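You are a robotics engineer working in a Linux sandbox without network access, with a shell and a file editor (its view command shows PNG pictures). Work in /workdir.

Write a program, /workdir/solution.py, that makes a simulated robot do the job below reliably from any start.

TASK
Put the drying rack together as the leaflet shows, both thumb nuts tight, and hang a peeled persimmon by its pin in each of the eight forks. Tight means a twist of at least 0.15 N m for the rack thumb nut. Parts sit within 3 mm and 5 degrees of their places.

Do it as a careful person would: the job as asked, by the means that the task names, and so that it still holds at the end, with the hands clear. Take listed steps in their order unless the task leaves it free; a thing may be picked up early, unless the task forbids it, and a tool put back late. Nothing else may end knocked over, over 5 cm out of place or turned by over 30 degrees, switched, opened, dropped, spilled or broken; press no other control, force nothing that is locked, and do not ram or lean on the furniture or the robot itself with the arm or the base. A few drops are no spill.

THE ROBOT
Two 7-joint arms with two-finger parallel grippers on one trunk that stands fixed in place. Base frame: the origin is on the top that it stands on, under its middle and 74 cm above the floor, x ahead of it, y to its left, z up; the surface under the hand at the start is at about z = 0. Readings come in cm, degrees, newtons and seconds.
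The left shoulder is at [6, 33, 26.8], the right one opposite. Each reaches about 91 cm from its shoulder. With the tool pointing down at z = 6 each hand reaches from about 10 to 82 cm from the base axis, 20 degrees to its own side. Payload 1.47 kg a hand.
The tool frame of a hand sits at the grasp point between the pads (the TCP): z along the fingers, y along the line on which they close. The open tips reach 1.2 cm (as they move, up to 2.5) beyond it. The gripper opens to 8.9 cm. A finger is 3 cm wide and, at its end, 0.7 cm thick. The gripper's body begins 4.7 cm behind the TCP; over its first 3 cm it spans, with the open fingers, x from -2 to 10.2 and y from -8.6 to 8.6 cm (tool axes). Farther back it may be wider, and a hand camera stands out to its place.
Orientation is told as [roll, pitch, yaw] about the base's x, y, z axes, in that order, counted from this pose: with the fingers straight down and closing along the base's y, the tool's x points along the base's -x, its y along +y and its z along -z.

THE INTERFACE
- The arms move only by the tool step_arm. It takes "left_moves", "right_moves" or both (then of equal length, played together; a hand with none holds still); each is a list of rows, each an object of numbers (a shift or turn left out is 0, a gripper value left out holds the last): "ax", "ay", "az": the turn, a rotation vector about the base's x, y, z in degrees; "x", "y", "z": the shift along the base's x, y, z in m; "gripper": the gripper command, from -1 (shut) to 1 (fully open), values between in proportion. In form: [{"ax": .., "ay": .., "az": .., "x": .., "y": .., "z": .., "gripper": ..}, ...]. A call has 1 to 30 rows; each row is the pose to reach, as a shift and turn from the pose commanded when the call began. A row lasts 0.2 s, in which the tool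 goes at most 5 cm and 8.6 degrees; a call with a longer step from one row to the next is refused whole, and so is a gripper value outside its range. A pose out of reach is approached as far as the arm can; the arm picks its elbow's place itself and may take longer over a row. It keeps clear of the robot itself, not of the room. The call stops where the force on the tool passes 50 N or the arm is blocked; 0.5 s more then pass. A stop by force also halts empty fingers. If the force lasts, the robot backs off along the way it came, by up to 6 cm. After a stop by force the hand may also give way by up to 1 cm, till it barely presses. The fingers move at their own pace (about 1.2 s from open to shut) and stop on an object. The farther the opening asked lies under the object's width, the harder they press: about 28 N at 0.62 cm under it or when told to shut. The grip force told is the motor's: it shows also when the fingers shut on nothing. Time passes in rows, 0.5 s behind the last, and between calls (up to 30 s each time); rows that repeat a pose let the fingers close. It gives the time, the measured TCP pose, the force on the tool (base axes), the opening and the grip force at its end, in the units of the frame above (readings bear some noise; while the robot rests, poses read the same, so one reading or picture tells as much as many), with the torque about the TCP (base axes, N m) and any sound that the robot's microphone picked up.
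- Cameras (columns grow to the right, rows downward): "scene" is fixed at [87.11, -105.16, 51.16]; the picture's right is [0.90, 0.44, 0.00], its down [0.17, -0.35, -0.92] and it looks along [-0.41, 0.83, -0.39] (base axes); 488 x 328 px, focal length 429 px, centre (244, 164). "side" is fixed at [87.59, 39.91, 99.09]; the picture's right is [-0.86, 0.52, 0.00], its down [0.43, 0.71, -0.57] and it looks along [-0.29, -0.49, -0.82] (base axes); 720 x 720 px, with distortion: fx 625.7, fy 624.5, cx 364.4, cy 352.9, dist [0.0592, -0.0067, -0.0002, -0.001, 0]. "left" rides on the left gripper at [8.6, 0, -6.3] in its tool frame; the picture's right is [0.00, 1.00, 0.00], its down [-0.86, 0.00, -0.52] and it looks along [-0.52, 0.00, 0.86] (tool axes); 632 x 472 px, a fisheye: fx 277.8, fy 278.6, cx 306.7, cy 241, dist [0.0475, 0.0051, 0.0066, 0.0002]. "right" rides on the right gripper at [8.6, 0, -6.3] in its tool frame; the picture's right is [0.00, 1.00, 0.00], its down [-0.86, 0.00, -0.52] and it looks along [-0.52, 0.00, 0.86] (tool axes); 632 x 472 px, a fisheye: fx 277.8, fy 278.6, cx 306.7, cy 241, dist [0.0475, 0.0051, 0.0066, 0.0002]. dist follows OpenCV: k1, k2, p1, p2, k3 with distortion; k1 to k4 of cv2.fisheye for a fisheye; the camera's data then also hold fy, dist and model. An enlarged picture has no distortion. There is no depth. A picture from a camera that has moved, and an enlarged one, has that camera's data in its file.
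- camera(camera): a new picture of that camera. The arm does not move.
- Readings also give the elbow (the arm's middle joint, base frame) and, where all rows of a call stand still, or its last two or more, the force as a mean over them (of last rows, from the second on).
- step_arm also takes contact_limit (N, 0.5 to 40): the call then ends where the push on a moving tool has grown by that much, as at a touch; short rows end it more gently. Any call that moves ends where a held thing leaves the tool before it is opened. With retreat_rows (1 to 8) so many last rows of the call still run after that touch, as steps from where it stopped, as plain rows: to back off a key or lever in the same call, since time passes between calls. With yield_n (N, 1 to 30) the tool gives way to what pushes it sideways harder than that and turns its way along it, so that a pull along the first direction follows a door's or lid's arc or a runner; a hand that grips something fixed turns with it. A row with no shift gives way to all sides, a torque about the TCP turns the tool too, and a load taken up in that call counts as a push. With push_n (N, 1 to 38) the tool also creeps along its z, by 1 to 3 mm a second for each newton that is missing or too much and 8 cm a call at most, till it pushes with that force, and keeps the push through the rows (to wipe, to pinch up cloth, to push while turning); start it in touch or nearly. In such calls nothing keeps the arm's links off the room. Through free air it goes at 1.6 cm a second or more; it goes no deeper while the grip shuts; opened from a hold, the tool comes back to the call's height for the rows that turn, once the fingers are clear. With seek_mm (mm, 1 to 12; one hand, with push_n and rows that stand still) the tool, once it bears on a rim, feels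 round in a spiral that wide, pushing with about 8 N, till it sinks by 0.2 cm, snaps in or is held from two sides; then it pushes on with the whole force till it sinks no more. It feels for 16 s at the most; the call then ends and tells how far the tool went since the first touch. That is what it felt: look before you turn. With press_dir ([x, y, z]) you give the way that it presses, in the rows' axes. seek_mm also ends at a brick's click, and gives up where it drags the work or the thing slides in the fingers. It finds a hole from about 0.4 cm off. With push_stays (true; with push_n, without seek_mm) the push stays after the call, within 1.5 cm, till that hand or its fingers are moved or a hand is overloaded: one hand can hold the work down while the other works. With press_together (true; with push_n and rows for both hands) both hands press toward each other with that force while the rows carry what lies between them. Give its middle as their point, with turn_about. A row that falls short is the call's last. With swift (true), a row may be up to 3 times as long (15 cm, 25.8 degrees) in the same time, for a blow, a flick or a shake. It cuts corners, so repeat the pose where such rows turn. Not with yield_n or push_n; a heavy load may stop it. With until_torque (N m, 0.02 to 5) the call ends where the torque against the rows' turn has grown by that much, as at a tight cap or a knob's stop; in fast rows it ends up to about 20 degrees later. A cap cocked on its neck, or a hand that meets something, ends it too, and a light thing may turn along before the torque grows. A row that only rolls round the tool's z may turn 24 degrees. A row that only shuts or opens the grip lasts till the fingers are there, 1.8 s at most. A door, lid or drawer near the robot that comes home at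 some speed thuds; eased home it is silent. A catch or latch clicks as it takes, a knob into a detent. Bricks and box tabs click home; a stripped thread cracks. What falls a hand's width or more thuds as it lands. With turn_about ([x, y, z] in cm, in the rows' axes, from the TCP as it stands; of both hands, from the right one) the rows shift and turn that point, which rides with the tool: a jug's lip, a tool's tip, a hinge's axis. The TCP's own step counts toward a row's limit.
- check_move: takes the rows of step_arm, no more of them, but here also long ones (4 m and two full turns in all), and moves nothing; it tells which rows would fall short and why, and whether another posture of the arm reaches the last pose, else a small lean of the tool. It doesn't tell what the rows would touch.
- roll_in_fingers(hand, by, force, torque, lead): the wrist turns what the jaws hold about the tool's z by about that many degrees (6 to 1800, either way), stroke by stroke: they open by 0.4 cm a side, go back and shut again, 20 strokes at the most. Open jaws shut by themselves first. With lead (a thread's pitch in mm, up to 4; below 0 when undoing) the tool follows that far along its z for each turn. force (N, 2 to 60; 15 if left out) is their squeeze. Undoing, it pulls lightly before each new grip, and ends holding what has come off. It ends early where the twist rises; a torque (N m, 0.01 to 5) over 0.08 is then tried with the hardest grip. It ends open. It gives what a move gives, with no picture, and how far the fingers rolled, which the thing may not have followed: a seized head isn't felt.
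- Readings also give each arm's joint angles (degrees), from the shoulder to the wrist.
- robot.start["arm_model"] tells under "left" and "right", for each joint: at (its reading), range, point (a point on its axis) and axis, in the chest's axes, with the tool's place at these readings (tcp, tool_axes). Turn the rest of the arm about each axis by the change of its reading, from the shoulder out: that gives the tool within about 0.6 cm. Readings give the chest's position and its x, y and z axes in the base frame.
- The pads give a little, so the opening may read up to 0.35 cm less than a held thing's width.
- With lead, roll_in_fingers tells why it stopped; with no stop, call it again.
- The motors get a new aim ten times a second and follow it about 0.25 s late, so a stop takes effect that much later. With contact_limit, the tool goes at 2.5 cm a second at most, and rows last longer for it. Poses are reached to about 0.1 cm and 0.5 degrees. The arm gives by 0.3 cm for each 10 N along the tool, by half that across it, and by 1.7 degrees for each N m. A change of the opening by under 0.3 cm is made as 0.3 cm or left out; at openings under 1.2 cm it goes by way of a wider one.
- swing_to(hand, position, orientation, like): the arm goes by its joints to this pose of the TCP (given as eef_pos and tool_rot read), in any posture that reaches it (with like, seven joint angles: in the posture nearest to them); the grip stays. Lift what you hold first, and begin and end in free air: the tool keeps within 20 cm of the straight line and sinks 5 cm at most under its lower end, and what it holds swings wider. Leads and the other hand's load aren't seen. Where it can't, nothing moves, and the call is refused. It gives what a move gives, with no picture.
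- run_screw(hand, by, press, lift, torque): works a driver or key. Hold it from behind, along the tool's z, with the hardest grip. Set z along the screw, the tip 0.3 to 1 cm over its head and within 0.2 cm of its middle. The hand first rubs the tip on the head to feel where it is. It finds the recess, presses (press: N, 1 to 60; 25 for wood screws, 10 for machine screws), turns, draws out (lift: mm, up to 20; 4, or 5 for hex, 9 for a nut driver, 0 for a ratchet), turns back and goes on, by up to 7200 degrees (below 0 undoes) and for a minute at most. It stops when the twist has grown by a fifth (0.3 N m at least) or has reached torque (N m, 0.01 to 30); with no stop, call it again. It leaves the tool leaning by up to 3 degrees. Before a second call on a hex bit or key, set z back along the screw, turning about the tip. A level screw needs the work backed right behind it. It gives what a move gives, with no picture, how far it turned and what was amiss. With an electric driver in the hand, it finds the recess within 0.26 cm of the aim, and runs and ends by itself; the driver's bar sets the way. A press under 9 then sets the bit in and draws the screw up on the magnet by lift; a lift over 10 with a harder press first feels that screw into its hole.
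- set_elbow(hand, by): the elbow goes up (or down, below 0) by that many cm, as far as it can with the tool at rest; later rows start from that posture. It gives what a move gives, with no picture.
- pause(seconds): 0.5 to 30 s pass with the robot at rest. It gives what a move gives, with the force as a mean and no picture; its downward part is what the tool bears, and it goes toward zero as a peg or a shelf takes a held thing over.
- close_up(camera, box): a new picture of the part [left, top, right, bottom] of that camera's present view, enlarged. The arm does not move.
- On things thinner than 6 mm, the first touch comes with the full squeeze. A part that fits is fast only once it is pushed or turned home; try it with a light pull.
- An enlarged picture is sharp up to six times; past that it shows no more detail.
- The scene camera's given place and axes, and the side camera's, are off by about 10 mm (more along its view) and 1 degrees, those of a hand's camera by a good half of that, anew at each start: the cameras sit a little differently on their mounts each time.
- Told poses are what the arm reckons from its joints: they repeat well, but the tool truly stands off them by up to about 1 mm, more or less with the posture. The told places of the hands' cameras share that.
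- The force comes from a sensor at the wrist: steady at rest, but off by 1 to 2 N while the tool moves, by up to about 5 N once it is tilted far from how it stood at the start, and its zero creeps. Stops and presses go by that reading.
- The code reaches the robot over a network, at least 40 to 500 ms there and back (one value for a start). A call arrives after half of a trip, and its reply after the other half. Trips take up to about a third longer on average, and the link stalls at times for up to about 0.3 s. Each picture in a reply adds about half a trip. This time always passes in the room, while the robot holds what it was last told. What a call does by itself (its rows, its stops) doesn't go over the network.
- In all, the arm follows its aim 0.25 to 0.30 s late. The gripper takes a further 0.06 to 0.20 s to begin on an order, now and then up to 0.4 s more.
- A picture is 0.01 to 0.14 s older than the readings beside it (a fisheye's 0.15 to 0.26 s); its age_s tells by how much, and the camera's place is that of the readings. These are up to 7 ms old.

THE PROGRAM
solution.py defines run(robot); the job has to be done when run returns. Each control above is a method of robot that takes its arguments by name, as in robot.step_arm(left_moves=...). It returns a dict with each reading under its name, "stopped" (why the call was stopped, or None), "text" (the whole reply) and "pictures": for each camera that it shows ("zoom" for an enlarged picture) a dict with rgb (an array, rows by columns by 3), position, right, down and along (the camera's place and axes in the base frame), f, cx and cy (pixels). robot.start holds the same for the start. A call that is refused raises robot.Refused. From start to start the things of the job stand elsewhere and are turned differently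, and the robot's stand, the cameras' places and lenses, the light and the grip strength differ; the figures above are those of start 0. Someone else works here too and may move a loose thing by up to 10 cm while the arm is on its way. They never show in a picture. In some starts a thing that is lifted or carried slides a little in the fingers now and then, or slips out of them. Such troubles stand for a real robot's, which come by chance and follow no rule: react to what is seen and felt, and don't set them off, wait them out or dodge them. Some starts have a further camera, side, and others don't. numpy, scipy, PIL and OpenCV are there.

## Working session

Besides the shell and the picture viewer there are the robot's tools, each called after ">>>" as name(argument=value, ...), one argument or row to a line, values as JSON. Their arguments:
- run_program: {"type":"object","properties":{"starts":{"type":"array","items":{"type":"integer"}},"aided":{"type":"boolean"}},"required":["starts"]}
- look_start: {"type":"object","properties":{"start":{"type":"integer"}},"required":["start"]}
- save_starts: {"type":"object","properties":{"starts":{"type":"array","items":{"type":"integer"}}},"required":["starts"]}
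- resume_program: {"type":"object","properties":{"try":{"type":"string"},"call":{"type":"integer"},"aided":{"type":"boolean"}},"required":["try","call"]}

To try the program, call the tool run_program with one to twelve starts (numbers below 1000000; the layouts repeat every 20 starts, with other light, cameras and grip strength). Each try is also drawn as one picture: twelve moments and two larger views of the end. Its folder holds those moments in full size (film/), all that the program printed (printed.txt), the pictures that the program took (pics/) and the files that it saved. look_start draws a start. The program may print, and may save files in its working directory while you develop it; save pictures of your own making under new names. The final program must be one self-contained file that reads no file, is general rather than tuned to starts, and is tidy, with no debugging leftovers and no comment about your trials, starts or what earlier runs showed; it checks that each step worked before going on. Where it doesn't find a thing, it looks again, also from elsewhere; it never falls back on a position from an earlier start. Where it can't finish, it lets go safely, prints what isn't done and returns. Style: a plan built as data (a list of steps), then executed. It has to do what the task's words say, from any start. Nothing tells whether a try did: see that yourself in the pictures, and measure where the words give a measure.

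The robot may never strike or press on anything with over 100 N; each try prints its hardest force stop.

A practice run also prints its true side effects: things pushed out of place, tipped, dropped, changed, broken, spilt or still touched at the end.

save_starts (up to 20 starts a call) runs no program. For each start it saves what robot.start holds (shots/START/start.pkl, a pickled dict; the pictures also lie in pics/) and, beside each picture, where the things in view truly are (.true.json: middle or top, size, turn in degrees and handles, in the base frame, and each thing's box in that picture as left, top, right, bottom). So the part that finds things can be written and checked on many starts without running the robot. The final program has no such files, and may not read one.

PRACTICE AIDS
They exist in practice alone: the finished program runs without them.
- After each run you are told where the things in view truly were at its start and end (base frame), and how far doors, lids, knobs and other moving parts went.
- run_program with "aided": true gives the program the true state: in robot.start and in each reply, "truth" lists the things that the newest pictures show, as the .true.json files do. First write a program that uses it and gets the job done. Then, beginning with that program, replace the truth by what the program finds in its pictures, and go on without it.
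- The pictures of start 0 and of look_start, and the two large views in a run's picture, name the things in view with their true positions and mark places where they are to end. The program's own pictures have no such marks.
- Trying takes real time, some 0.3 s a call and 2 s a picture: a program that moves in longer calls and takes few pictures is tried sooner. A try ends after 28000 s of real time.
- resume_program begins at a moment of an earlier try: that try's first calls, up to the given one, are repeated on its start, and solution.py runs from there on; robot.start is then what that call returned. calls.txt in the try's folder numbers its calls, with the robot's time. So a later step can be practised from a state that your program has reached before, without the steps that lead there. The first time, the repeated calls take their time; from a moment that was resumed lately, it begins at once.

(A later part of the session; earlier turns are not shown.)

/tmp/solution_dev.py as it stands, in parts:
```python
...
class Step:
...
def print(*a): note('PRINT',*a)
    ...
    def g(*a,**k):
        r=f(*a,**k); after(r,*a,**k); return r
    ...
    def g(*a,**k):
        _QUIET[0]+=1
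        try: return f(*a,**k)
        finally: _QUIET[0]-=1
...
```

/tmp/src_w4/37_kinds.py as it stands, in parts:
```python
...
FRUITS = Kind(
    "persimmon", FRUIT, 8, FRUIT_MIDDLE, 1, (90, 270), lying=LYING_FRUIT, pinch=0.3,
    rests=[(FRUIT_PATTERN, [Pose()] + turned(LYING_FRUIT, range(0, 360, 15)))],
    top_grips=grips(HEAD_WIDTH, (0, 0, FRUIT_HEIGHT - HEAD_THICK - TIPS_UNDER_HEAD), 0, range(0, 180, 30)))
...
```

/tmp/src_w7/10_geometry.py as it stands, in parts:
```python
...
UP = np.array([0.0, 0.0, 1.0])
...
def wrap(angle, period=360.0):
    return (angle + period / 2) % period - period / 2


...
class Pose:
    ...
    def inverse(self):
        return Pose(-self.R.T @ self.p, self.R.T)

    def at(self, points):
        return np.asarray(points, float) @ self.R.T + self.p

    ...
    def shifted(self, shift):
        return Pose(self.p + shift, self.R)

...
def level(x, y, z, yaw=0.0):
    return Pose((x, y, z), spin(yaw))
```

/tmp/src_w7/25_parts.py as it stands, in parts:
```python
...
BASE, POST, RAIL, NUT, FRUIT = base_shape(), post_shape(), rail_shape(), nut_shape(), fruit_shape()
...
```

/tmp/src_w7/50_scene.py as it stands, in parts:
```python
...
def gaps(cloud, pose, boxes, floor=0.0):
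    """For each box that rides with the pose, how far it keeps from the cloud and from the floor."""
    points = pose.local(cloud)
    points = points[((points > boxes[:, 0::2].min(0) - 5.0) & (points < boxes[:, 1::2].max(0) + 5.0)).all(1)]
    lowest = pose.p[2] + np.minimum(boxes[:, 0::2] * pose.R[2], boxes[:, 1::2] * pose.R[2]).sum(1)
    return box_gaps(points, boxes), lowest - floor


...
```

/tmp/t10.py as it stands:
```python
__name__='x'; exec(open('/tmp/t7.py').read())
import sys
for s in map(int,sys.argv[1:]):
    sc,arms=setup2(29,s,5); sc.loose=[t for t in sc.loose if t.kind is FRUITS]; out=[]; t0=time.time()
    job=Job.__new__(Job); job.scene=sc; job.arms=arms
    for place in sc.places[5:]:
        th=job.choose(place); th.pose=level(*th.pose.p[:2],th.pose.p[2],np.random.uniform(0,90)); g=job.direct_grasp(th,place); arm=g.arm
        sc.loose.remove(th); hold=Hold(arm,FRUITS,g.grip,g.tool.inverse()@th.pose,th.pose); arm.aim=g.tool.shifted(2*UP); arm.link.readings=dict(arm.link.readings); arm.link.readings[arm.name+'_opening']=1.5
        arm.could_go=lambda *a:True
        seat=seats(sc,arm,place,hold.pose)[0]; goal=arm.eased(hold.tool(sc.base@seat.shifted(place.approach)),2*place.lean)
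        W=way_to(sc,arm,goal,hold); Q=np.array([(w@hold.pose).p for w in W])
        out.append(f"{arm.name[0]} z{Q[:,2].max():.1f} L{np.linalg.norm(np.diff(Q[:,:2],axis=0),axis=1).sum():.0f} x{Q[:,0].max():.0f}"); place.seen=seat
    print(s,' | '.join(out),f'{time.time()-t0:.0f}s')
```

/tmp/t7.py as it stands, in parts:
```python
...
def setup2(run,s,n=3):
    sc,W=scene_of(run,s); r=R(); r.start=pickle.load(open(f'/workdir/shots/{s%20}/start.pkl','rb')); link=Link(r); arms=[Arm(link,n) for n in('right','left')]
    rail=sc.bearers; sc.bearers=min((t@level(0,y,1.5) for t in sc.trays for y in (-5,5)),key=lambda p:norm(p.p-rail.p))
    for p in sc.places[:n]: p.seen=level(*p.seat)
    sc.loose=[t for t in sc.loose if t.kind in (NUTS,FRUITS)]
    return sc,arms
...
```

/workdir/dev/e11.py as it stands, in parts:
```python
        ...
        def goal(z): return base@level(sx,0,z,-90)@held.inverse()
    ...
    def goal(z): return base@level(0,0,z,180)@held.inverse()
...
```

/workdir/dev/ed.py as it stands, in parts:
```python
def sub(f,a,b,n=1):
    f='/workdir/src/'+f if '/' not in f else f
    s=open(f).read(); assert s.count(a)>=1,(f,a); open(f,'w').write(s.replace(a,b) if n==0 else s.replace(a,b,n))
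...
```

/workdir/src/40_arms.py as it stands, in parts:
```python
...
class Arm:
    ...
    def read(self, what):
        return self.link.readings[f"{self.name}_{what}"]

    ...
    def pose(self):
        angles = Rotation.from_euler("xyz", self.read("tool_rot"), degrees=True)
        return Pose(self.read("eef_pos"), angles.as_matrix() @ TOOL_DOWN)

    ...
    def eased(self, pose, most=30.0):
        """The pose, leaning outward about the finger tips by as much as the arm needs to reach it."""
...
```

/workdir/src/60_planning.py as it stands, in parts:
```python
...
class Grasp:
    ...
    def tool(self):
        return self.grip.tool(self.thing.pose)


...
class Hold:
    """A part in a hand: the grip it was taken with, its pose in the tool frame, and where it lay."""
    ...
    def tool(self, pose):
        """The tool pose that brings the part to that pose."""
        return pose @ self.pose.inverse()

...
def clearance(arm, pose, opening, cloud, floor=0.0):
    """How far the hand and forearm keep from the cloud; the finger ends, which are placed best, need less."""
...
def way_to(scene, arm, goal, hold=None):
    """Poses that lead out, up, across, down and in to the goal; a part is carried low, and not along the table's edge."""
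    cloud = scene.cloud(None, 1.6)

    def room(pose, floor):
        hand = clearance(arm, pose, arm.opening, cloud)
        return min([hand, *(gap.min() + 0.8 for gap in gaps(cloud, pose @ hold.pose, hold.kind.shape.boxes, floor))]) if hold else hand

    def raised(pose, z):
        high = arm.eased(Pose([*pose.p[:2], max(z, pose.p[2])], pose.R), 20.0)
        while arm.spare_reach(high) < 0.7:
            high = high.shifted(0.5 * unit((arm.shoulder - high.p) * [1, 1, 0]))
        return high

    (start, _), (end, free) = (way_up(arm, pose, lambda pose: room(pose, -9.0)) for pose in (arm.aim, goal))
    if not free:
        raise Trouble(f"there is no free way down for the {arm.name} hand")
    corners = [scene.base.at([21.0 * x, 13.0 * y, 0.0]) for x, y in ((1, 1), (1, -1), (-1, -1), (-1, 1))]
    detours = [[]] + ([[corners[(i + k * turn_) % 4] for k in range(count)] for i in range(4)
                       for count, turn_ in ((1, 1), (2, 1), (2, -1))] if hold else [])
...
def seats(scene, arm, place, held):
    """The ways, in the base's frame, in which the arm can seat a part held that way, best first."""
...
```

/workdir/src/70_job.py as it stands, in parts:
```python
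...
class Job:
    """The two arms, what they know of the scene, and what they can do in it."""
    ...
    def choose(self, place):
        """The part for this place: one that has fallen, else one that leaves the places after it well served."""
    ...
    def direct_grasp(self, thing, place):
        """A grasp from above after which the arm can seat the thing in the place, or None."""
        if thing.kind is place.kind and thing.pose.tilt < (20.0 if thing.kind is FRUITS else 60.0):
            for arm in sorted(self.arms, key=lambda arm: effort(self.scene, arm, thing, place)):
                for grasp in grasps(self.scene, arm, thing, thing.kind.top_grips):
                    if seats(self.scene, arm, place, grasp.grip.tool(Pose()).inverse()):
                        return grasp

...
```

```bash
cd /workdir && cat src/40_arms.py src/80_plan.py
```

```text
# ---------------------------------------------------------------------- arms

SHOULDERS = {"left": vec(6.0, 33.0, 26.8), "right": vec(6.0, -33.0, 26.8)}
WRIST_BACK, WRIST_ASIDE, UPPER_ARM, ARM_SPAN, ARM_RADIUS = 24.7, 7.6, 29.7, 64.9, 6.0
TWIST_LIMIT, WRIST_AHEAD = 150.0, 26.0
STILL = np.zeros(6)


class Trouble(Exception):
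    """A step didn't work out; the message says how."""


def tool_axes(yaw, lean=(0.0, 0.0, 0.0)):
    return turn(lean) @ spin(yaw) @ TOOL_DOWN


def yaw_and_lean(axes):
    lean = between(-UP, axes[:, 2])
    return heading((turn(-lean) @ axes @ TOOL_DOWN)[:, 0]), lean


def hand_boxes(opening):
    """The hand as boxes (x0, x1, y0, y1, z0, z1) in the tool frame: two finger ends, then the rest."""
    tip, pad = tip_reach(opening), opening / 2
    boxes = [(-half, half, *sorted((side * (pad + inner), side * (pad + outer))), tip + z0, tip + z1)
             for half, inner, outer, z0, z1 in ((1.5, 0.0, 0.75, -2.6, 0.0), (1.5, 0.0, 1.9, -4.6, -2.6), (2.0, 0.3, 4.1, -9.0, -4.6))
             for side in (-1, 1)]
    return np.array(boxes + [(-2.0, 2.0, -5.2, 5.2, -6.3, -4.7), (-3.8, 3.8, -5.2, 5.2, -16.0, -6.3), (-6.5, -3.5, -2.2, 2.2, -15.0, -9.5),
                             (-4.6, 4.6, -4.6, 4.6, -26.0, -16.0), (3.0, 10.4, -2.2, 2.2, -10.5, -4.7)])


def box_corners(box):
    return np.array(list(itertools.product(box[0:2], box[2:4], box[4:6])))


@functools.lru_cache(maxsize=None)
def hand_screen(opening):
    """The hand as its own camera sees it."""
    shape = Shape(1.0, 1.5)
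    for box in hand_boxes(opening)[:-1]:
        shape.block(box_corners(box))
    return shape.done()


class Link:
    """The robot, with its newest readings."""

    def __init__(self, robot):
        self.robot = robot
        self.readings = robot.start

    def call(self, control, **arguments):
        try:
            reply = getattr(self.robot, control)(**arguments)
        except self.robot.Refused as refusal:
            raise Trouble(f"{control} was refused: {refusal}") from None
        if "left_eef_pos" in reply:
            self.readings = reply
        return reply


class Arm:
    """One arm with its gripper and camera. Rows count from aim, the pose last commanded."""

    def __init__(self, link, name):
        self.link, self.name = link, name
        self.shoulder = SHOULDERS[name]
        self.side = 1.0 if name == "left" else -1.0
        self.lens = Lens()
        self.optics = link.robot.start["pictures"][name]
        self.mount = self.pose.inverse() @ View(self.optics, self.lens).told
        self.aim = self.pose

    def read(self, what):
        return self.link.readings[f"{self.name}_{what}"]

    @property
    def pose(self):
        angles = Rotation.from_euler("xyz", self.read("tool_rot"), degrees=True)
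        return Pose(self.read("eef_pos"), angles.as_matrix() @ TOOL_DOWN)

    @property
    def opening(self):
        return float(self.read("opening"))

    @property
    def squeeze(self):
        return float(self.read("gripper_force"))

    @property
    def force(self):
        return np.array(self.read("contact_force"), float)

    @property
    def swivel(self):
        """How far the upper arm has turned from the posture with the elbow up."""
        return abs(self.read("joint angles")[2])

    def neutral_yaw(self, p):
        """The yaw at which the last joint is in the middle of its range."""
        return heading(p - self.shoulder) + 180.0

    def posed(self, p, twist=0.0):
        return Pose(p, tool_axes(self.neutral_yaw(np.asarray(p, float)) + twist))

    def twist(self, pose):
        return wrap(yaw_and_lean(pose.R)[0] - self.neutral_yaw(pose.p))

    def spare_reach(self, pose):
        along = pose.R[:, 2]
        wrist = pose.p - WRIST_BACK * along - self.shoulder
        depth = wrist @ along
        return ARM_SPAN - math.hypot(depth, norm(wrist - depth * along) - WRIST_ASIDE)

    def reaches(self, pose, spare=0.7):
        return self.spare_reach(pose) > spare and abs(self.twist(pose)) < TWIST_LIMIT

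    def within_reach(self, p, spare=2.5):
        """The point itself, or the nearest one toward the shoulder that the tool reaches pointing down."""
        p = np.array(p, float)
        while self.spare_reach(self.posed(p)) < spare:
            p[:2] += unit((self.shoulder - p)[:2])
        return p

    def eased(self, pose, most=30.0):
        """The pose, leaning outward about the finger tips by as much as the arm needs to reach it."""
        axis, tips = np.cross(unit((pose.p - self.shoulder) * [1, 1, 0]), UP), vec(0.0, 0.0, tip_reach(0.0))
        for lean in np.arange(most + 0.5):
            leaning = Pose(pose.at(tips), turn(lean * axis) @ pose.R) @ Pose(-tips)
            if self.spare_reach(leaning) > 0.75:
                break
        return leaning

    def forearm(self, pose):
        """Points along the forearm, from the wrist toward the raised elbow."""
        along = pose.R[:, 2]
        back = pose.p - WRIST_BACK * along
        inward = self.shoulder - back
        wrist = back + WRIST_ASIDE * unit(inward - (inward @ along) * along)
        way, span = unit(wrist - self.shoulder), norm(wrist - self.shoulder)
        ahead = min((span ** 2 + UPPER_ARM ** 2 - (ARM_SPAN - UPPER_ARM) ** 2) / (2 * span), UPPER_ARM)
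        elbow = self.shoulder + ahead * way + math.sqrt(max(UPPER_ARM ** 2 - ahead ** 2, 0.0)) * unit(UP - way[2] * way)
        return np.linspace(wrist, elbow, 8)

    def route(self, start, goal, stride=3.5, by=()):
        """Poses from start to goal, by way of points, that never take the last joint past its stop."""
        corners = np.array([start.p, *by, goal.p])
        lengths = np.r_[0.0, np.cumsum(np.linalg.norm(np.diff(corners, axis=0), axis=1) + 1e-9)]
        turn0, turn1 = (np.r_[self.twist(pose), yaw_and_lean(pose.R)[1]] for pose in (start, goal))
        count = math.ceil(lengths[-1] / stride + (abs(turn1[0] - turn0[0]) + norm(turn1[1:] - turn0[1:])) / 7.5)
        poses = []
        for share in np.arange(1, count + 1) / count:
            p = vec(*(np.interp(share * lengths[-1], lengths, corners[:, axis]) for axis in range(3)))
            twist, *lean = turn0 + share * (turn1 - turn0)
            poses.append(Pose(p, tool_axes(self.neutral_yaw(p) + twist, lean)))
        return poses

    def way(self, start, *goals, stride=3.5):
        """The routes from goal to goal, joined."""
        return [pose for a, b in zip((start, *goals), goals) if norm(b.offset_from(a)) > 1e-3 for pose in self.route(a, b, stride)]

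    def rows(self, twists, opening=None):
        names, scales = ("x", "y", "z", "ax", "ay", "az"), (0.01, 0.01, 0.01, 1, 1, 1)
        grip = {} if opening is None else {"gripper": float(np.clip(2 * opening / FULL_OPENING - 1, -1, 1))}
        return {f"{self.name}_moves": [dict(zip(names, map(float, np.multiply(twist, scales))), **grip) for twist in twists]}

    def step(self, twists, opening=None, **options):
        """Plays rows given as twists from the aim. Gives why it was stopped, or None."""
        reply = self.link.call("step_arm", **self.rows(twists, opening), **options)
        end = self.aim.nudged(np.asarray(twists[-1], float))
        if reply["stopped"] and "contact_limit" in options and norm(twists[-1][3:]) < 1e-6:
            way = unit(end.p - self.aim.p)
            self.aim = self.aim.shifted(way * (way @ (self.pose.p - self.aim.p)))
        elif reply["stopped"] or "push_n" in options or "yield_n" in options:
            self.aim = self.pose
        else:
            self.aim = end
        error = self.pose.offset_from(self.aim)
        if norm(error[:3]) > 0.4 or norm(error[3:]) > 2.5:
            self.aim = self.pose
        return reply["stopped"]

    def follow(self, poses):
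        """Goes through free air along poses that lie a row apart, and has to arrive."""
        poses = poses + poses[-1:]
        for first in range(0, len(poses), 22):
            stretch, slack = poses[first:first + 22], 1.0 if first + 22 >= len(poses) else 3.0
            twists = [pose.offset_from(self.aim) for pose in stretch]
            lead = math.ceil(max(norm(twists[0][:3]) / 4.8, norm(twists[0][3:]) / 8.4))
            if stopped := self.step([twists[0] * k / lead for k in range(1, lead)] + twists):
                raise Trouble(f"the {self.name} hand was stopped: {stopped}")
            error = self.pose.offset_from(stretch[-1])
            if norm(error[:3]) > slack or norm(error[3:]) > 4.0 * slack:
                raise Trouble(f"the {self.name} hand fell short of its goal")

    def go(self, *goals, stride=3.5):
        self.follow(self.way(self.aim, *goals, stride=stride) or [self.aim])

    def slide(self, p):
        """A straight move that leaves the tool's axes as they are."""
        self.follow([Pose(q, self.aim.R) for q in np.linspace(self.aim.p, p, 2 + int(norm(p - self.aim.p) / 3.5))[1:]])

    def could_go(self, *goals):
        """Whether the joints allow that way; nothing moves."""
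        poses = [pose for a, b in zip((self.aim, *goals), goals) for pose in self.route(a, b)[::-5][::-1]]
        twists = [pose.offset_from(self.aim) for pose in poses[:30]]
        return "every row is in reach" in self.link.call("check_move", **self.rows(twists))["text"]

    def feel(self, shift, limit, stride=0.5):
        """A straight move that ends at a touch of that many newtons. Gives why it was stopped, or None."""
        count = int(np.clip(math.ceil(norm(shift) / stride), 1, 29))
        shares = [*(np.arange(1, count + 1) / count), 1.0]
        return self.step([np.r_[share * np.asarray(shift), 0, 0, 0] for share in shares], contact_limit=limit)

    def roll(self, angle, rate, **options):
        """Turns about the tool's z, clockwise as seen along the fingers."""
        count = math.ceil(abs(angle) / rate)
        return self.step([np.r_[0, 0, 0, self.aim.R[:, 2] * angle * k / count] for k in range(1, count + 1)], **options)

    def grip(self, opening):
        self.step([STILL], opening)

    def wait(self, seconds=0.5):
        self.link.call("pause", seconds=seconds)

    def screens(self):
        return [(hand_screen(round(self.opening, 1)), self.pose)]

    def wide_view(self):
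        picture = self.link.call("camera", camera=self.name)["pictures"][self.name]
        return View(picture, self.lens, self.screens())

    def outlook(self, pose):
        """A view with no picture in it, as the camera would have it with the tool at that pose."""
        view = View(self.optics, self.lens)
        view.told = pose @ self.mount
        return view

    def close_view(self, points, border=1.0):
        """An enlarged picture of the given points with some room about them."""
        whole = self.outlook(self.pose)
        points = np.asarray(points, float).reshape(-1, 3)
        pixels = whole.project(points)
        room = border * whole.focal[0] / np.linalg.norm(points - whole.eye.p, axis=1).min()
        low, high = pixels.min(0) - room, pixels.max(0) + room
        half = float(np.clip((high - low).max() / 2, 45, 200))
        middle = np.clip((low + high) / 2, half, whole.size - half)
        box = [int(v) for v in (*(middle - half), *(middle + half))]
        picture = self.link.call("close_up", camera=self.name, box=box)["pictures"]["zoom"]
        return View(picture, self.lens, self.screens())

    def unfold(self, position):
        """Swings to the position with the elbow up and the last joint mid-range."""
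        outward = heading(position - self.shoulder)
        self.link.call("swing_to", hand=self.name, position=[float(v) for v in position],
                       orientation=[0.0, 0.0, float(wrap(outward + 180.0))], like=[-self.side * outward, 0, 0, 110, 0, 75, 0])
        self.wait()
        self.aim = self.pose


# ------------------------------------------------------------------ the plan

@dataclass
class Step:
    """One step of the plan. The steps after a vital one can't be done without it."""

    text: str
    action: object
    arguments: tuple = ()
    vital: bool = True
    attempts: int = 14


ENDING = [Step("setting down what is in hand", Job.empty_hand, attempts=3), Step("clearing the hands", Job.retire, attempts=3)]


def rack_places():
    ends = list(zip(("first", "second"), (-POST_PITCH, POST_PITCH)))
    hanging = RAIL_SEAT + FORK_TOP - (FRUIT_HEIGHT - HEAD_THICK)
    return ([Place(f"the {name} socket", POSTS, vec(x, 0, BASE_TOP), 4.6 * UP) for name, x in ends]
            + [Place("the posts", RAILS, vec(0, 0, RAIL_SEAT), 4.3 * UP)]
            + [Place(f"the {name} stud", NUTS, vec(x, 0, RAIL_SEAT + RAIL_THICK), 2.6 * UP) for name, x in ends]
            + [Place(f"fork {number}", FRUITS, vec(x, side * FORK_SEAT, hanging), vec(0, side * 5.5, 1.8), 8.0)
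               for number, (side, x) in enumerate(itertools.product((-1, 1), FORK_PLACES), 1)])


def make_plan(places):
    puts = {POSTS: Job.set_post, RAILS: Job.lay_rail, FRUITS: Job.hang}
    plan = [Step("unfolding the arms", Job.unfold_arms, attempts=3),
            Step("mapping the table", Job.map_table, attempts=4),
            Step("counting the parts", Job.count_parts, vital=False, attempts=3)]
    for place in places:
        if place.kind is NUTS:
            plan.append(Step(f"a tight thumb nut on {place.name}", Job.tighten, (place,)))
        else:
            plan.append(Step(f"a {place.kind.name} at {place.name}", Job.mount, (place, puts[place.kind]), place.kind is not FRUITS))
    return plan + [Step(f"a last look at {place.name}", Job.mount, (place, Job.hang), False, 4) for place in places if place.kind is FRUITS]


def carry_out(job, step):
    """Tries the step, and again after each trouble. Gives whether it worked."""
    for failures in range(step.attempts):
        try:
            if failures:
                job.recover(failures)
            step.action(job, *step.arguments)
            return True
        except Trouble as trouble:
            print(f"{step.text}: {trouble}")
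    return False


def run(robot):
    places = rack_places()
    job = Job(robot, places)
    for step in make_plan(places):
        if not carry_out(job, step) and step.vital:
            break
    for step in ENDING:
        carry_out(job, step)
    undone = [place for place in places if not (place.tight if place.kind is NUTS else place.seen)]
    for kind, group in itertools.groupby(undone, lambda place: place.kind):
        print(f"Not done: the {kind.name} at {', '.join(place.name for place in group)}.")
    if not undone:
        print("The rack is built and all eight persimmons hang in it.")
```

```bash
cd /workdir && grep -n "def gaps" -A22 src/*.py; cat /tmp/t7.py | head -60; python3 /tmp/t10.py 26 27 29 32 37 40
```

```text
src/50_scene.py:18:def gaps(cloud, pose, boxes, floor=0.0):
src/50_scene.py-19-    """For each box that rides with the pose, how far it keeps from the cloud and from the floor."""
src/50_scene.py-20-    points = pose.local(cloud)
src/50_scene.py-21-    points = points[((points > boxes[:, 0::2].min(0) - 5.0) & (points < boxes[:, 1::2].max(0) + 5.0)).all(1)]
src/50_scene.py-22-    lowest = pose.p[2] + np.minimum(boxes[:, 0::2] * pose.R[2], boxes[:, 1::2] * pose.R[2]).sum(1)
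src/50_scene.py-23-    return box_gaps(points, boxes), lowest - floor
src/50_scene.py-24-
src/50_scene.py-25-
src/50_scene.py-26-@dataclass(eq=False)
src/50_scene.py-27-class Place:
src/50_scene.py-28-    """Where a part belongs in the base's frame, the offset and greatest lean it is brought in with, and where it was seen."""
src/50_scene.py-29-
src/50_scene.py-30-    name: str
src/50_scene.py-31-    kind: Kind
src/50_scene.py-32-    seat: np.ndarray
src/50_scene.py-33-    approach: np.ndarray
src/50_scene.py-34-    lean: float = 0.0
src/50_scene.py-35-    seen: Pose = None
src/50_scene.py-36-    tight: bool = False
src/50_scene.py-37-
src/50_scene.py-38-
src/50_scene.py-39-class Scene:
src/50_scene.py-40-    """The base, the furniture, the loose and the placed parts, and the sightings and grips that proved wrong."""
exec(open('/workdir/dev/off.py').read())
def setup2(run,s,n=3):
    sc,W=scene_of(run,s); r=R(); r.start=pickle.load(open(f'/workdir/shots/{s%20}/start.pkl','rb')); link=Link(r); arms=[Arm(link,n) for n in('right','left')]
    rail=sc.bearers; sc.bearers=min((t@level(0,y,1.5) for t in sc.trays for y in (-5,5)),key=lambda p:norm(p.p-rail.p))
    for p in sc.places[:n]: p.seen=level(*p.seat)
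    sc.loose=[t for t in sc.loose if t.kind in (NUTS,FRUITS)]
    return sc,arms
if __name__=='__main__':
  for s,calls in ((28,(129,157,190,219)),(37,(145,174,203))):
    sc,arms=setup2(29,s); F=loadfits(29,s)
    th=[t for t in sc.loose if t.kind is NUTS and t.pose.tilt>50][0]
    for c in calls:
        f=[f for f in F if f[0]==c and f[1]=='nut'][-1]; th.pose=Pose(f[2],f[3]); print(s,c,th.middle.round(1),'axis',round(heading(th.pose.R[:,2])))
        G=list(odd_grips(th,sc.floor(th.middle)))
        for a in arms:
            O=list(itertools.islice(grasps(sc,a,th,[g for g in G if g.rest_tilt<20]),16)); o=[]
            for g in O[:16]:
                l=next(landings(sc,a,NUTS,g.grip.tool(Pose()).inverse(),g.tool),None)
                o.append(f"L{math.degrees(math.acos(-g.tool.R[2,2])):.0f}P{math.degrees(math.acos(-g.grip.tips.R[2,2])):.0f}c{g.cost:.1f}>{l and round(l.tilt)}")
            print('  ',a.name[0],len(O),*o)
26 r z14.6 L26 x66 | r z14.6 L26 x66 | r z14.6 L26 x66 | l z14.6 L11 x66 | r z14.6 L27 x53 | r z8.6 L31 x53 | r z8.6 L68 x53 | l z8.6 L20 x54 1s
27 r z8.6 L33 x54 | r z14.6 L15 x53 | r z8.6 L23 x63 | r z8.6 L15 x64 | r z16.1 L53 x54 | r z16.1 L53 x63 | r z14.6 L5 x54 | l z8.6 L9 x62 1s
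29 r z16.1 L33 x74 | r z17.6 L28 x67 | l z8.6 L13 x63 | l z14.6 L7 x55 | r z8.6 L24 x64 | r z14.6 L12 x55 | r z14.6 L26 x50 | r z14.6 L39 x48 1s
32 r z16.1 L32 x67 | r z17.6 L27 x62 | l z8.6 L18 x63 | l z14.6 L15 x55 | r z14.6 L22 x62 | r z14.6 L9 x53 | r z8.6 L22 x53 | r z14.6 L33 x46 1s
37 r z17.6 L38 x65 | r z17.6 L47 x63 | l z14.6 L20 x63 | r z8.6 L19 x54 | r z14.6 L10 x64 | r z14.6 L10 x56 | r z8.6 L20 x54 | r z8.6 L29 x48 1s
40 r z14.6 L26 x63 | r z14.6 L25 x63 | r z8.6 L25 x63 | l z14.6 L14 x64 | r z8.6 L37 x54 | r z14.6 L39 x54 | r z14.6 L44 x54 | l z14.6 L16 x55 1s
```

```bash
cd /workdir && cat src/50_scene.py src/37_kinds.py
```

```text
# ------------------------------------------------------------ what is where

PLAINLY_SHOWN = 0.44


def best_views(views, point):
    return sorted(views, key=lambda view: norm(view.eye.p - point) + 99.0 * (not view.clear(point[None])[0]))[:3]


def box_gaps(points, boxes):
    """For each box, the signed distance of the nearest point."""
    if not len(points):
        return np.full(len(boxes), 99.0)
    out = np.maximum(boxes[:, 0::2] - points[:, None], points[:, None] - boxes[:, 1::2])
    return (np.linalg.norm(np.maximum(out, 0.0), axis=2) + np.minimum(out.max(2), 0.0)).min(0)


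def gaps(cloud, pose, boxes, floor=0.0):
    """For each box that rides with the pose, how far it keeps from the cloud and from the floor."""
    points = pose.local(cloud)
    points = points[((points > boxes[:, 0::2].min(0) - 5.0) & (points < boxes[:, 1::2].max(0) + 5.0)).all(1)]
    lowest = pose.p[2] + np.minimum(boxes[:, 0::2] * pose.R[2], boxes[:, 1::2] * pose.R[2]).sum(1)
    return box_gaps(points, boxes), lowest - floor


@dataclass(eq=False)
class Place:
    """Where a part belongs in the base's frame, the offset and greatest lean it is brought in with, and where it was seen."""

    name: str
    kind: Kind
    seat: np.ndarray
    approach: np.ndarray
    lean: float = 0.0
    seen: Pose = None
    tight: bool = False


class Scene:
    """The base, the furniture, the loose and the placed parts, and the sightings and grips that proved wrong."""

    def __init__(self, places):
        self.places = places
        self.base = None
        self.bearers = None
        self.first_views = None
        self.trays, self.holders, self.leaflets, self.loose = [], [], [], []
        self.mistaken, self.missed, self.lost, self.tried_spots = [], [], [], []

    @property
    def mapped(self):
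        return self.first_views is not None

    def placed(self, kind=None):
        return [place for place in self.places if place.seen and kind in (None, place.kind)]

    def mounted(self, but=None):
        """The leaflet and the placed parts, as shapes with their poses."""
        return [(LEAFLET, pose) for pose in self.leaflets] + [
            (place.kind.shape, self.base @ place.seen) for place in self.placed() if place is not but]

    def loose_solids(self, but=None):
        return [(thing.kind.shape, thing.pose) for thing in self.loose if thing is not but]

    def solids(self, but=None):
        bare = [(BEARERS, self.bearers)] if self.placed(RAILS) else []
        return [(BASE, self.base), *((TRAY, pose) for pose in self.trays), *((HOLDER, pose) for pose in self.holders),
                *bare, *self.mounted(but), *self.loose_solids(but)]

    def cloud(self, but=None, above=0.0):
        points = np.vstack([pose.at(shape.cloud) for shape, pose in self.solids(but)])
        return points[points[:, 2] > above]

    def screens(self, p, but=None):
        """What may stand in the way of a look at that point."""
        return [(shape, pose) for shape, pose in self.solids(but) if shape is LEAFLET
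                or shape is not TRAY and np.linalg.norm(pose.at(shape.cloud[::7]) - p, axis=1).min() < 14.0]

    def floor(self, p):
        tops = [(self.base, (14.0, 7.5), BASE_TOP)] + [(tray, (15.3, 12.3), TRAY_FLOOR) for tray in self.trays]
        return next((top for pose, half, top in tops if (np.abs(pose.local(p)[:2]) < half).all()), 0.0)

    def find_base(self, views):
        found = Overhead([view.behind((LEAFLET, pose) for pose in self.leaflets) for view in views]).find(BASE_PATTERN, 1)
        if not found:
            raise Trouble("the rack's base isn't to be seen")
        _, x, y, yaw = found[0]
        self.base = level(x, y, 0.0, self.base.yaw + wrap(yaw - self.base.yaw, 180.0) if self.base else yaw)

    def find_furniture(self, views):
        overhead = Overhead(views)
        for poses, shape, pattern, most in ((self.leaflets, LEAFLET, LEAFLET_PATTERN, 1), (self.trays, TRAY, TRAY_PATTERN, 2)):
            found = [locate(shape, [level(x, y, 0.0, yaw)], views, ON_TABLE, 1.2, 3.0, (0.5, 0.3))[0]
                     for _, x, y, yaw in overhead.find(pattern, most)]
            poses[:] = found + [old for old in poses if all(norm(old.p - new.p) > 20.0 for new in found)][:most - len(found)]

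    def follow_base(self, views):
        """Finds the base anew if it no longer shows where it was."""
        if support(BASE, self.base, [view.behind(self.mounted()) for view in views], 0.2) < 0.35:
            before = self.base
            self.find_base(views)
            options = []
            for guess in (before, self.base):
                self.base = guess
                options.append(locate(BASE, [guess], [view.behind(self.mounted()) for view in views], ON_TABLE, 1.5))
            self.base = max(options, key=lambda pair: pair[1])[0]

    def wanted(self, kind):
        return kind.count - len(self.placed(kind)) - sum(thing.kind is kind for thing in self.loose)

    def allows(self, thing, pose):
        """Whether the thing can lie that way: in nothing else, and on the floor or on something."""
        middle, cloud = pose.at([0.0, 0.0, thing.kind.middle]), pose.at(thing.kind.shape.cloud)
        if any(shape.contains(at.local(middle)) for shape, at in self.solids(thing) if shape not in (HOLDER, LEAFLET)):
            return False
        if any(norm(middle - other.middle) < 1.9 for other in self.loose if other is not thing):
            return False
        return cloud[:, 2].min() < self.floor(middle) + 1.4 or cKDTree(self.cloud(thing)).query(cloud)[0].min() < 0.8

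    def admit(self, things):
        """Takes on the likeliest of the things, as long as some are wanted."""
        for thing in sorted(things, key=lambda thing: -thing.merit):
            if self.wanted(thing.kind) > 0 and thing not in self.loose and self.allows(thing, thing.pose):
                self.loose.append(thing)

    def find_loose(self, views):
        """Replaces the loose parts by those that the views show; each kind hides what lies behind it from the next."""
        before, self.loose, doubtful = self.loose, [], []
        for kind in filter(self.wanted, KINDS):
            overhead = Overhead([view.behind(self.mounted() + self.loose_solids()) for view in views])
            for thing in self.matches(kind, overhead):
                thing.pose, shown = locate(kind.shape, thing.guesses, best_views(overhead.views, thing.middle), RESTING)
                thing.shown = shown * self.trust(thing)
                doubtful.append(thing)
            unseen = [thing for thing in before if not overhead.sees(thing.middle[None])]
            for things in (doubtful, unseen):
                self.admit(thing for thing in things if thing.kind is kind and thing.shown > PLAINLY_SHOWN)
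        self.lost += [(thing.kind, thing.middle) for thing in before if all(norm(thing.middle - now.middle) > 2.0 for now in self.loose)]
        for kind in filter(self.wanted, KINDS):
            for thing in doubtful:
                thing.score *= self.nearness(thing) if thing.kind is kind else 1.0
            self.admit(self.strays(kind, views) + [thing for thing in doubtful if thing.kind is kind])

    def matches(self, kind, overhead, lenient=False):
        """Where the colours tell of a part of that kind."""
        for pattern, attitudes in kind.rests:
            for score, x, y, yaw in overhead.find(pattern, self.wanted(kind) + 2, lenient):
                guesses = [level(x, y, overhead.lift or self.floor(vec(x, y, 0.0)), yaw) @ attitude for attitude in attitudes]
                yield Thing(kind, guesses[0], guesses, score)

    def strays(self, kind, views):
        """Parts that lie in no usual way: leaning, on top of something, or far off. Wood counts only where it is new."""
        rack = tuple(self.base.p[axis] + side * 17.0 for axis in (0, 1) for side in (-1, 1))
        matches, found = [], []
        for lift, area in ((0.0, WIDE_AREA), (2.5, WIDE_AREA), (5.0, rack), (9.0, rack), (13.0, rack)):
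            screens = [(shape, pose) for shape, pose in self.mounted() + self.loose_solids()
                       if shape is kind.shape or pose.at(shape.cloud)[:, 2].max() > lift + 4.0]
            overhead = Overhead([view.behind(screens) for view in views], lift, area, self.first_views if kind is POSTS else None)
            matches += self.matches(kind, overhead, lenient=True)
        for thing in matches:
            thing.score *= self.nearness(thing)
        for thing in sorted(matches, key=lambda thing: -thing.score * self.trust(thing)):
            if len(found) < self.wanted(kind) + 2 and all(norm((thing.middle - other.middle)[:2]) > 3.0 for other in found):
                near = best_views([view.behind(self.screens(thing.middle)) for view in views], thing.middle)
                thing.pose, shown = recognise(thing, near, self.floor(thing.middle))
                thing.shown = shown * self.trust(thing)
                found.append(thing)
        return found

    def trust(self, thing):
        """Less than 1 where such a part was looked for in vain."""
        return 0.5 ** sum(kind is thing.kind and norm(thing.middle - p) < 2.5 for kind, p in self.mistaken)

    def nearness(self, thing):
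        """Up to 1 near where such a part got lost."""
        return 0.25 + 0.75 * max((math.exp(-(norm((thing.middle - p)[:2]) / 25.0) ** 2) for kind, p in self.lost if kind is thing.kind), default=0.0)

    def neighbour(self, thing, but):
        """The nearest loose part that may keep the fingers from the thing, or None."""
        tree = cKDTree(thing.cloud)
        near = {other: tree.query(other.cloud)[0].min() for other in self.loose if other not in but and other.kind.landings}
        return min((other for other in near if near[other] < 7.0), key=near.get, default=None)

    def note_fall(self, kind, pose):
        """A part that left the fingers right over the next empty place is taken to sit there, till that is looked at."""
        self.lost.append((kind, pose.at([0.0, 0.0, kind.middle])))
        place = next((place for place in self.places if place.kind is kind and not place.seen), None)
        pose = self.base.inverse() @ pose
        if place and norm((pose.p - place.seat)[:2]) < 1.0 and pose.p[2] < place.seat[2] + 5.0:
            place.seen = level(*place.seat + NUT_RIDE * (kind is NUTS) * UP, round(pose.yaw / kind.period) * kind.period)

    def missing(self):
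        """The names of what there should be more of."""
        return ["tray"] * (len(self.trays) < 2) + ["leaflet"] * (not self.leaflets) + [kind.name for kind in KINDS if self.wanted(kind)]


# ------------------------------------------------------- the things of the job

FULL_OPENING, TIPS_UNDER_HEAD = 8.9, 0.3


def tip_reach(opening):
    """How far the finger tips stand beyond the TCP; the fingers swing on 5.5 cm links."""
    return math.sqrt(5.5 ** 2 - (opening / 2 - 0.9) ** 2) - 3.0


@dataclass(eq=False)
class Handle:
    """A line through a part along which the fingers can close on it, and how far past it their tips may go."""

    point: np.ndarray
    across: np.ndarray
    width: float
    depths: tuple
    cost: float = 0.0
    swings: bool = False


def handles(point, yaws, *details, **more):
    return [Handle(vec(*point), bearing(yaw), *details, **more) for yaw in yaws]


@dataclass(eq=False)
class Grip:
    """Where the finger tips' middle lies on a thing and how the tool is turned; the least tilt it can be set down with."""

    handle: Handle
    tips: Pose
    cost: float = 0.0
    rest_tilt: float = 0.0

    @property
    def width(self):
        return self.handle.width

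    @property
    def pivot(self):
        """The point about which the part swings in the fingers."""
        return self.handle.point if self.handle.swings else self.tips.p

    def tool(self, pose):
        return pose @ self.tips @ Pose((0.0, 0.0, -tip_reach(self.width)))


def from_above(handles_, height, cost=0.0):
    """Grips down an upright part with the tips at that height, and the camera on either side."""
    return [Grip(handle, Pose([*handle.point[:2], height], spin(heading(handle.across) + side) @ TOOL_DOWN), cost + handle.cost)
            for handle in handles_ for side in (-90, 90)]


def turned(attitude, yaws):
    return [level(0, 0, 0, yaw) @ attitude for yaw in yaws]


def tipped(shape, tilt, middle):
    """The shape tipped by that angle and resting on the floor, with its middle over the origin."""
    axes = turn([0, tilt, 0])
    return Pose((-middle * axes[0, 2], 0, -(shape.cloud @ axes[2]).min()), axes)


@dataclass(eq=False)
class Kind:
    """A kind of part: how it looks and lies, how it is taken and set down, and how the tool may be turned to place it."""

    name: str
    shape: Shape
    count: int
    middle: float
    period: float
    tool_yaws: tuple
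    colour: str
    coloured: np.ndarray
    rests: list
    landings: list
    handles: list
    top_grips: list
    pinch: float = FULL_OPENING


def post_kind():
    lying = tipped(POST, 90, POST_WOOD / 2)
    flats = [handle for z, cost in ((7.5, 0.0), (5.0, 0.1), (9.3, 0.5), (2.5, 0.3), (1.0, 0.6))
             for handle in handles((0, 0, z), (0, 90), POST_WIDTH, (0.7, 0.0), cost)]
    return Kind("post", POST, 2, POST_WOOD / 2, 90, (0, 90, 180, 270), "wood", POST.skins[0] * [0.6, 0.6, 1],
                rests=[(STANDING_POST_PATTERN, turned(Pose(), range(0, 90, 10))), (LYING_POST_PATTERN, turned(lying, (0, 180)))],
                landings=[(Pose(), 0.0), (lying, 7.0)], handles=flats, top_grips=from_above(flats[:2], POST_WOOD - 2.2))


def rail_kind():
    bar = [handle for x in (0.0, -POST_PITCH, POST_PITCH) for handle in handles((x, 0, 0.8), (90,), RAIL_WIDTH, (0.55, 0.0), abs(x) / 4)]
    return Kind("rail", RAIL, 1, RAIL_THICK / 2, 180, (0, 180), "green", RAIL.cloud[np.abs(RAIL.cloud[:, 1]) > 1.5],
                rests=[(RAIL_PATTERN, [level(0, 0, z) for z in (0.0, 1.0)])],
                landings=[], handles=bar, top_grips=from_above(bar, 0.25))


def nut_kind():
    lying, overturned = tipped(NUT, 90, 1.2), tipped(NUT, 180, 1.2)
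    flats = handles((0, 0, 1.25), range(0, 180, 45), NUT_FLATS, (0.8, 0.3, -0.1))
    faces = Handle(vec(0, 0, NUT_HEIGHT / 2), UP, NUT_HEIGHT, (0.8, 0.3), 0.7)
    return Kind("thumb nut", NUT, 2, 1.2, 45, tuple(range(0, 360, 45)), "red", NUT.skins[0] * [0.8, 0.8, 1],
                rests=[(NUT_PATTERN, turned(Pose(), range(0, 45, 9)) + turned(overturned, range(0, 45, 9)) + turned(lying, range(0, 360, 12)))],
                landings=[(Pose(), 0.0), (tipped(NUT, 15, 1.2), 0.5), (lying, 7.0), (overturned, 14.0)], handles=flats + [faces],
                top_grips=from_above(flats, 0.7) + from_above(flats, 1.2, 0.7))


def fruit_kind():
    """The soft fruit is taken by its pin's head, and by its body only where the head can't be got at."""
    lying = tipped(FRUIT, 116, FRUIT_MIDDLE)
    head = handles((0, 0, FRUIT_HEIGHT - HEAD_THICK / 2), range(0, 180, 30), HEAD_WIDTH, (0.6, 0.45), swings=True)
    body = handles((0, 0, FRUIT_MIDDLE), range(0, 180, 30), 5.0, (1.2, 0.7), 15.0)
    return Kind("persimmon", FRUIT, 8, FRUIT_MIDDLE, 1, (90, 270), "orange", FRUIT.skins[0] * [0.8, 0.8, 0.9],
                rests=[(FRUIT_PATTERN, [Pose()] + turned(lying, range(0, 360, 15)))],
                landings=[(Pose(), 0.0), (tipped(FRUIT, 20, FRUIT_MIDDLE), 0.3), (tipped(FRUIT, 40, FRUIT_MIDDLE), 1.0), (lying, 4.0)],
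                handles=head + body, top_grips=from_above(head, FRUIT_HEIGHT - HEAD_THICK - TIPS_UNDER_HEAD), pinch=0.3)


KINDS = RAILS, FRUITS, NUTS, POSTS = rail_kind(), fruit_kind(), nut_kind(), post_kind()


@dataclass(eq=False)
class Thing:
    """A loose part: how well its colours and its edges were seen, and the ways it may lie till it is seen from near."""

    kind: Kind
    pose: Pose
    guesses: list = field(default_factory=list)
    score: float = 1.0
    shown: float = 1.0

    @property
    def middle(self):
        return self.pose.at([0.0, 0.0, self.kind.middle])

    @property
    def cloud(self):
        return self.pose.at(self.kind.shape.cloud)

    @property
    def merit(self):
        return self.score * self.shown
```

```bash
cd /workdir && cat > /tmp/t11.py <<'EOF'
__name__='x'; exec(open('/tmp/t7.py').read())
import sys
for s in map(int,sys.argv[1:]):
    sc,arms=setup2(29,s,5); sc.loose=[t for t in sc.loose if t.kind is FRUITS]; out=[]
    job=Job.__new__(Job); job.scene=sc; job.arms=arms
    for place in sc.places[5:]:
        th=job.choose(place); th.pose=level(*th.pose.p[:2],th.pose.p[2],np.random.uniform(0,90)); g=job.direct_grasp(th,place); arm=g.arm
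        sc.loose.remove(th); hold=Hold(arm,FRUITS,g.grip,g.tool.inverse()@th.pose,th.pose); arm.aim=g.tool.shifted(2*UP); arm.link.readings=dict(arm.link.readings); arm.link.readings[arm.name+'_opening']=1.5
        arm.could_go=lambda *a:True
        seat=seats(sc,arm,place,hold.pose)[0]; goal=arm.eased(hold.tool(sc.base@seat.shifted(place.approach)),2*place.lean)
        cloud=sc.cloud(None,1.6); p=goal@hold.pose
        a,b=gaps(cloud,p,FRUIT.boxes,7.0)
        print(s,place.name,arm.name,'hand',round(clearance(arm,goal,1.5,cloud),2),'boxes',a.round(2),b.round(2),'cloud',cKDTree(cloud).query(p.at(FRUIT.cloud))[0].min().round(2), 'yawrel',round(wrap(p.yaw-sc.base.yaw,90)))
        place.seen=seat
EOF
python3 /tmp/t11.py 26 27
```

```text
26 fork 1 right hand 3.3 boxes [0.46 3.77 3.46] [1.59 6.09 7.82] cloud 1.7 yawrel 30
26 fork 2 right hand 3.3 boxes [0.46 3.8  3.5 ] [1.59 6.09 7.82] cloud 1.7 yawrel -30
26 fork 3 right hand 3.3 boxes [0.52 3.77 3.46] [1.59 6.09 7.82] cloud 1.7 yawrel 30
26 fork 4 left hand 3.3 boxes [1.4  3.82 3.68] [1.58 6.09 7.82] cloud 1.76 yawrel 0
26 fork 5 right hand 3.3 boxes [0.46 3.77 3.46] [1.61 6.11 7.84] cloud 1.7 yawrel -30
26 fork 6 right hand 3.3 boxes [0.46 3.77 3.46] [1.6  6.11 7.84] cloud 1.7 yawrel -30
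26 fork 7 right hand 3.3 boxes [0.46 3.8  3.5 ] [1.6  6.1  7.83] cloud 1.7 yawrel -30
26 fork 8 left hand 3.3 boxes [1.4  3.82 3.68] [1.6  6.1  7.83] cloud 1.76 yawrel 0
27 fork 1 right hand 3.3 boxes [0.46 3.77 3.46] [1.6  6.1  7.83] cloud 1.7 yawrel -30
27 fork 2 right hand 3.3 boxes [0.46 3.8  3.5 ] [1.59 6.1  7.83] cloud 1.7 yawrel -30
27 fork 3 right hand 3.3 boxes [0.52 3.77 3.46] [1.59 6.09 7.82] cloud 1.7 yawrel 30
27 fork 4 right hand 3.3 boxes [0.46 3.77 3.46] [1.58 6.09 7.82] cloud 1.7 yawrel -30
27 fork 5 right hand 3.3 boxes [0.46 3.77 3.46] [1.61 6.12 7.85] cloud 1.7 yawrel -30
27 fork 6 right hand 3.3 boxes [0.46 3.77 3.46] [1.61 6.11 7.84] cloud 1.7 yawrel -30
27 fork 7 right hand 3.3 boxes [0.46 3.79 3.5 ] [1.6  6.11 7.84] cloud 1.7 yawrel -30
27 fork 8 left hand 3.3 boxes [0.46 3.77 3.46] [1.6  6.1  7.83] cloud 1.7 yawrel 30
```

```bash
cd /workdir && python3 - <<'EOF'
exec(open('/workdir/dev/ed.py').read())
sub('60_planning.py','''    cloud = scene.cloud(None, 1.6)

    def room(pose, floor):
        hand = clearance(arm, pose, arm.opening, cloud)
        return min([hand, *(gap.min() + 0.8 for gap in gaps(cloud, pose @ hold.pose, hold.kind.shape.boxes, floor))]) if hold else hand
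''','''    cloud = scene.cloud(None, 1.6)
    tree = cKDTree(cloud)

    def room(pose, floor):
        hand = clearance(arm, pose, arm.opening, cloud)
        if not hold:
            return hand
        part = (pose @ hold.pose).at(hold.kind.shape.cloud)
        return min(hand, tree.query(part, distance_upper_bound=3.0)[0].min() + 0.6, part[:, 2].min() - floor + 0.8)
''')
EOF
grep -n "\.boxes" src/*.py; dev/mk.sh dev/trace.py; python3 /tmp/t10.py 26 27 29 32 37 40; cat dev/off.py | head -20
```

```text
26 r z8.6 L26 x66 | r z8.6 L28 x68 | r z8.6 L31 x68 | l z13.1 L11 x66 | r z8.6 L29 x53 | r z8.6 L31 x53 | r z10.1 L35 x53 | l z8.6 L20 x54 1s
27 r z8.6 L33 x54 | r z8.6 L15 x53 | r z8.6 L23 x63 | r z8.6 L15 x64 | r z14.6 L63 x54 | r z16.1 L53 x63 | r z8.6 L5 x54 | l z8.6 L9 x62 1s
29 r z8.6 L105 x73 | r z8.6 L91 x67 | l z8.6 L13 x63 | l z8.6 L7 x55 | r z8.6 L24 x64 | r z8.6 L12 x55 | r z8.6 L26 x50 | r z8.6 L39 x48 1s
32 r z16.1 L32 x67 | r z17.6 L27 x62 | l z8.6 L18 x63 | l z8.6 L15 x55 | r z8.6 L22 x62 | r z8.6 L9 x53 | r z8.6 L22 x53 | r z8.6 L33 x46 1s
37 r z11.6 L95 x65 | r z11.6 L91 x63 | l z8.6 L20 x63 | r z8.6 L19 x54 | r z8.6 L10 x64 | r z8.6 L10 x56 | r z8.6 L20 x54 | r z8.6 L29 x48 1s
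40 r z8.6 L26 x63 | r z8.6 L25 x63 | r z8.6 L25 x63 | l z8.6 L14 x64 | r z8.6 L37 x54 | r z8.6 L40 x54 | r z10.1 L45 x54 | l z8.6 L24 x55 1s
exec(open('/workdir/dev/lib.py').read())
import time
def scene_of(run,s):
    L=loadlog(run,s); ln=lenses(run,s); sc=Scene(rack_places())
    W=[(n,mkview(p,ln[p['cam']])) for n,p in L.items() if not p['zoom'] and p['cam'] in ln]
    V=[v for n,v in W[:6]]; f=[f for f in loadfits(run,s) if f[1]=='base'][0]; sc.base=Pose(f[2],f[3])
    t=time.time(); sc.find_furniture(V); sc.find_loose(V); rep(sc,t)
    sc.holders=[t.pose for t in sc.loose if t.kind is POSTS]; sc.bearers=sc.loose[0].pose; sc.first_views=V
    return sc,W
def rep(sc,t,kinds=KINDS): print(round(time.time()-t,1),' | '.join(f"{t.kind.name[:4]} {np.round(t.middle,1)} t{t.pose.tilt:.0f} {t.score:.2f}/{t.shown:.2f}" for t in sc.loose if t.kind in kinds))
import pickle
class R: pass
def at(kind,mid,tilt,hd): return level(*mid,hd)@Pose(R=turn([0,tilt,0]))@Pose((0,0,-kind.middle))
def test(sc,arms,kind,pose):
    th=Thing(kind,pose); t=time.time(); G=list(odd_grips(th,sc.floor(th.middle))); t1=time.time()-t
    for arm in arms:
        t=time.time(); O=list(itertools.islice(grasps(sc,arm,th,G),16)); t2=time.time()-t
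        s=f'{kind.name[:4]} {th.middle.round(0)} t{pose.tilt:.0f} {arm.name[0]} {len(G)} {t2:.1f}s n{len(O)}'
        if O:
            g=O[0]; t=time.time(); l=next(landings(sc,arm,kind,g.grip.tool(Pose()).inverse()),None)
```

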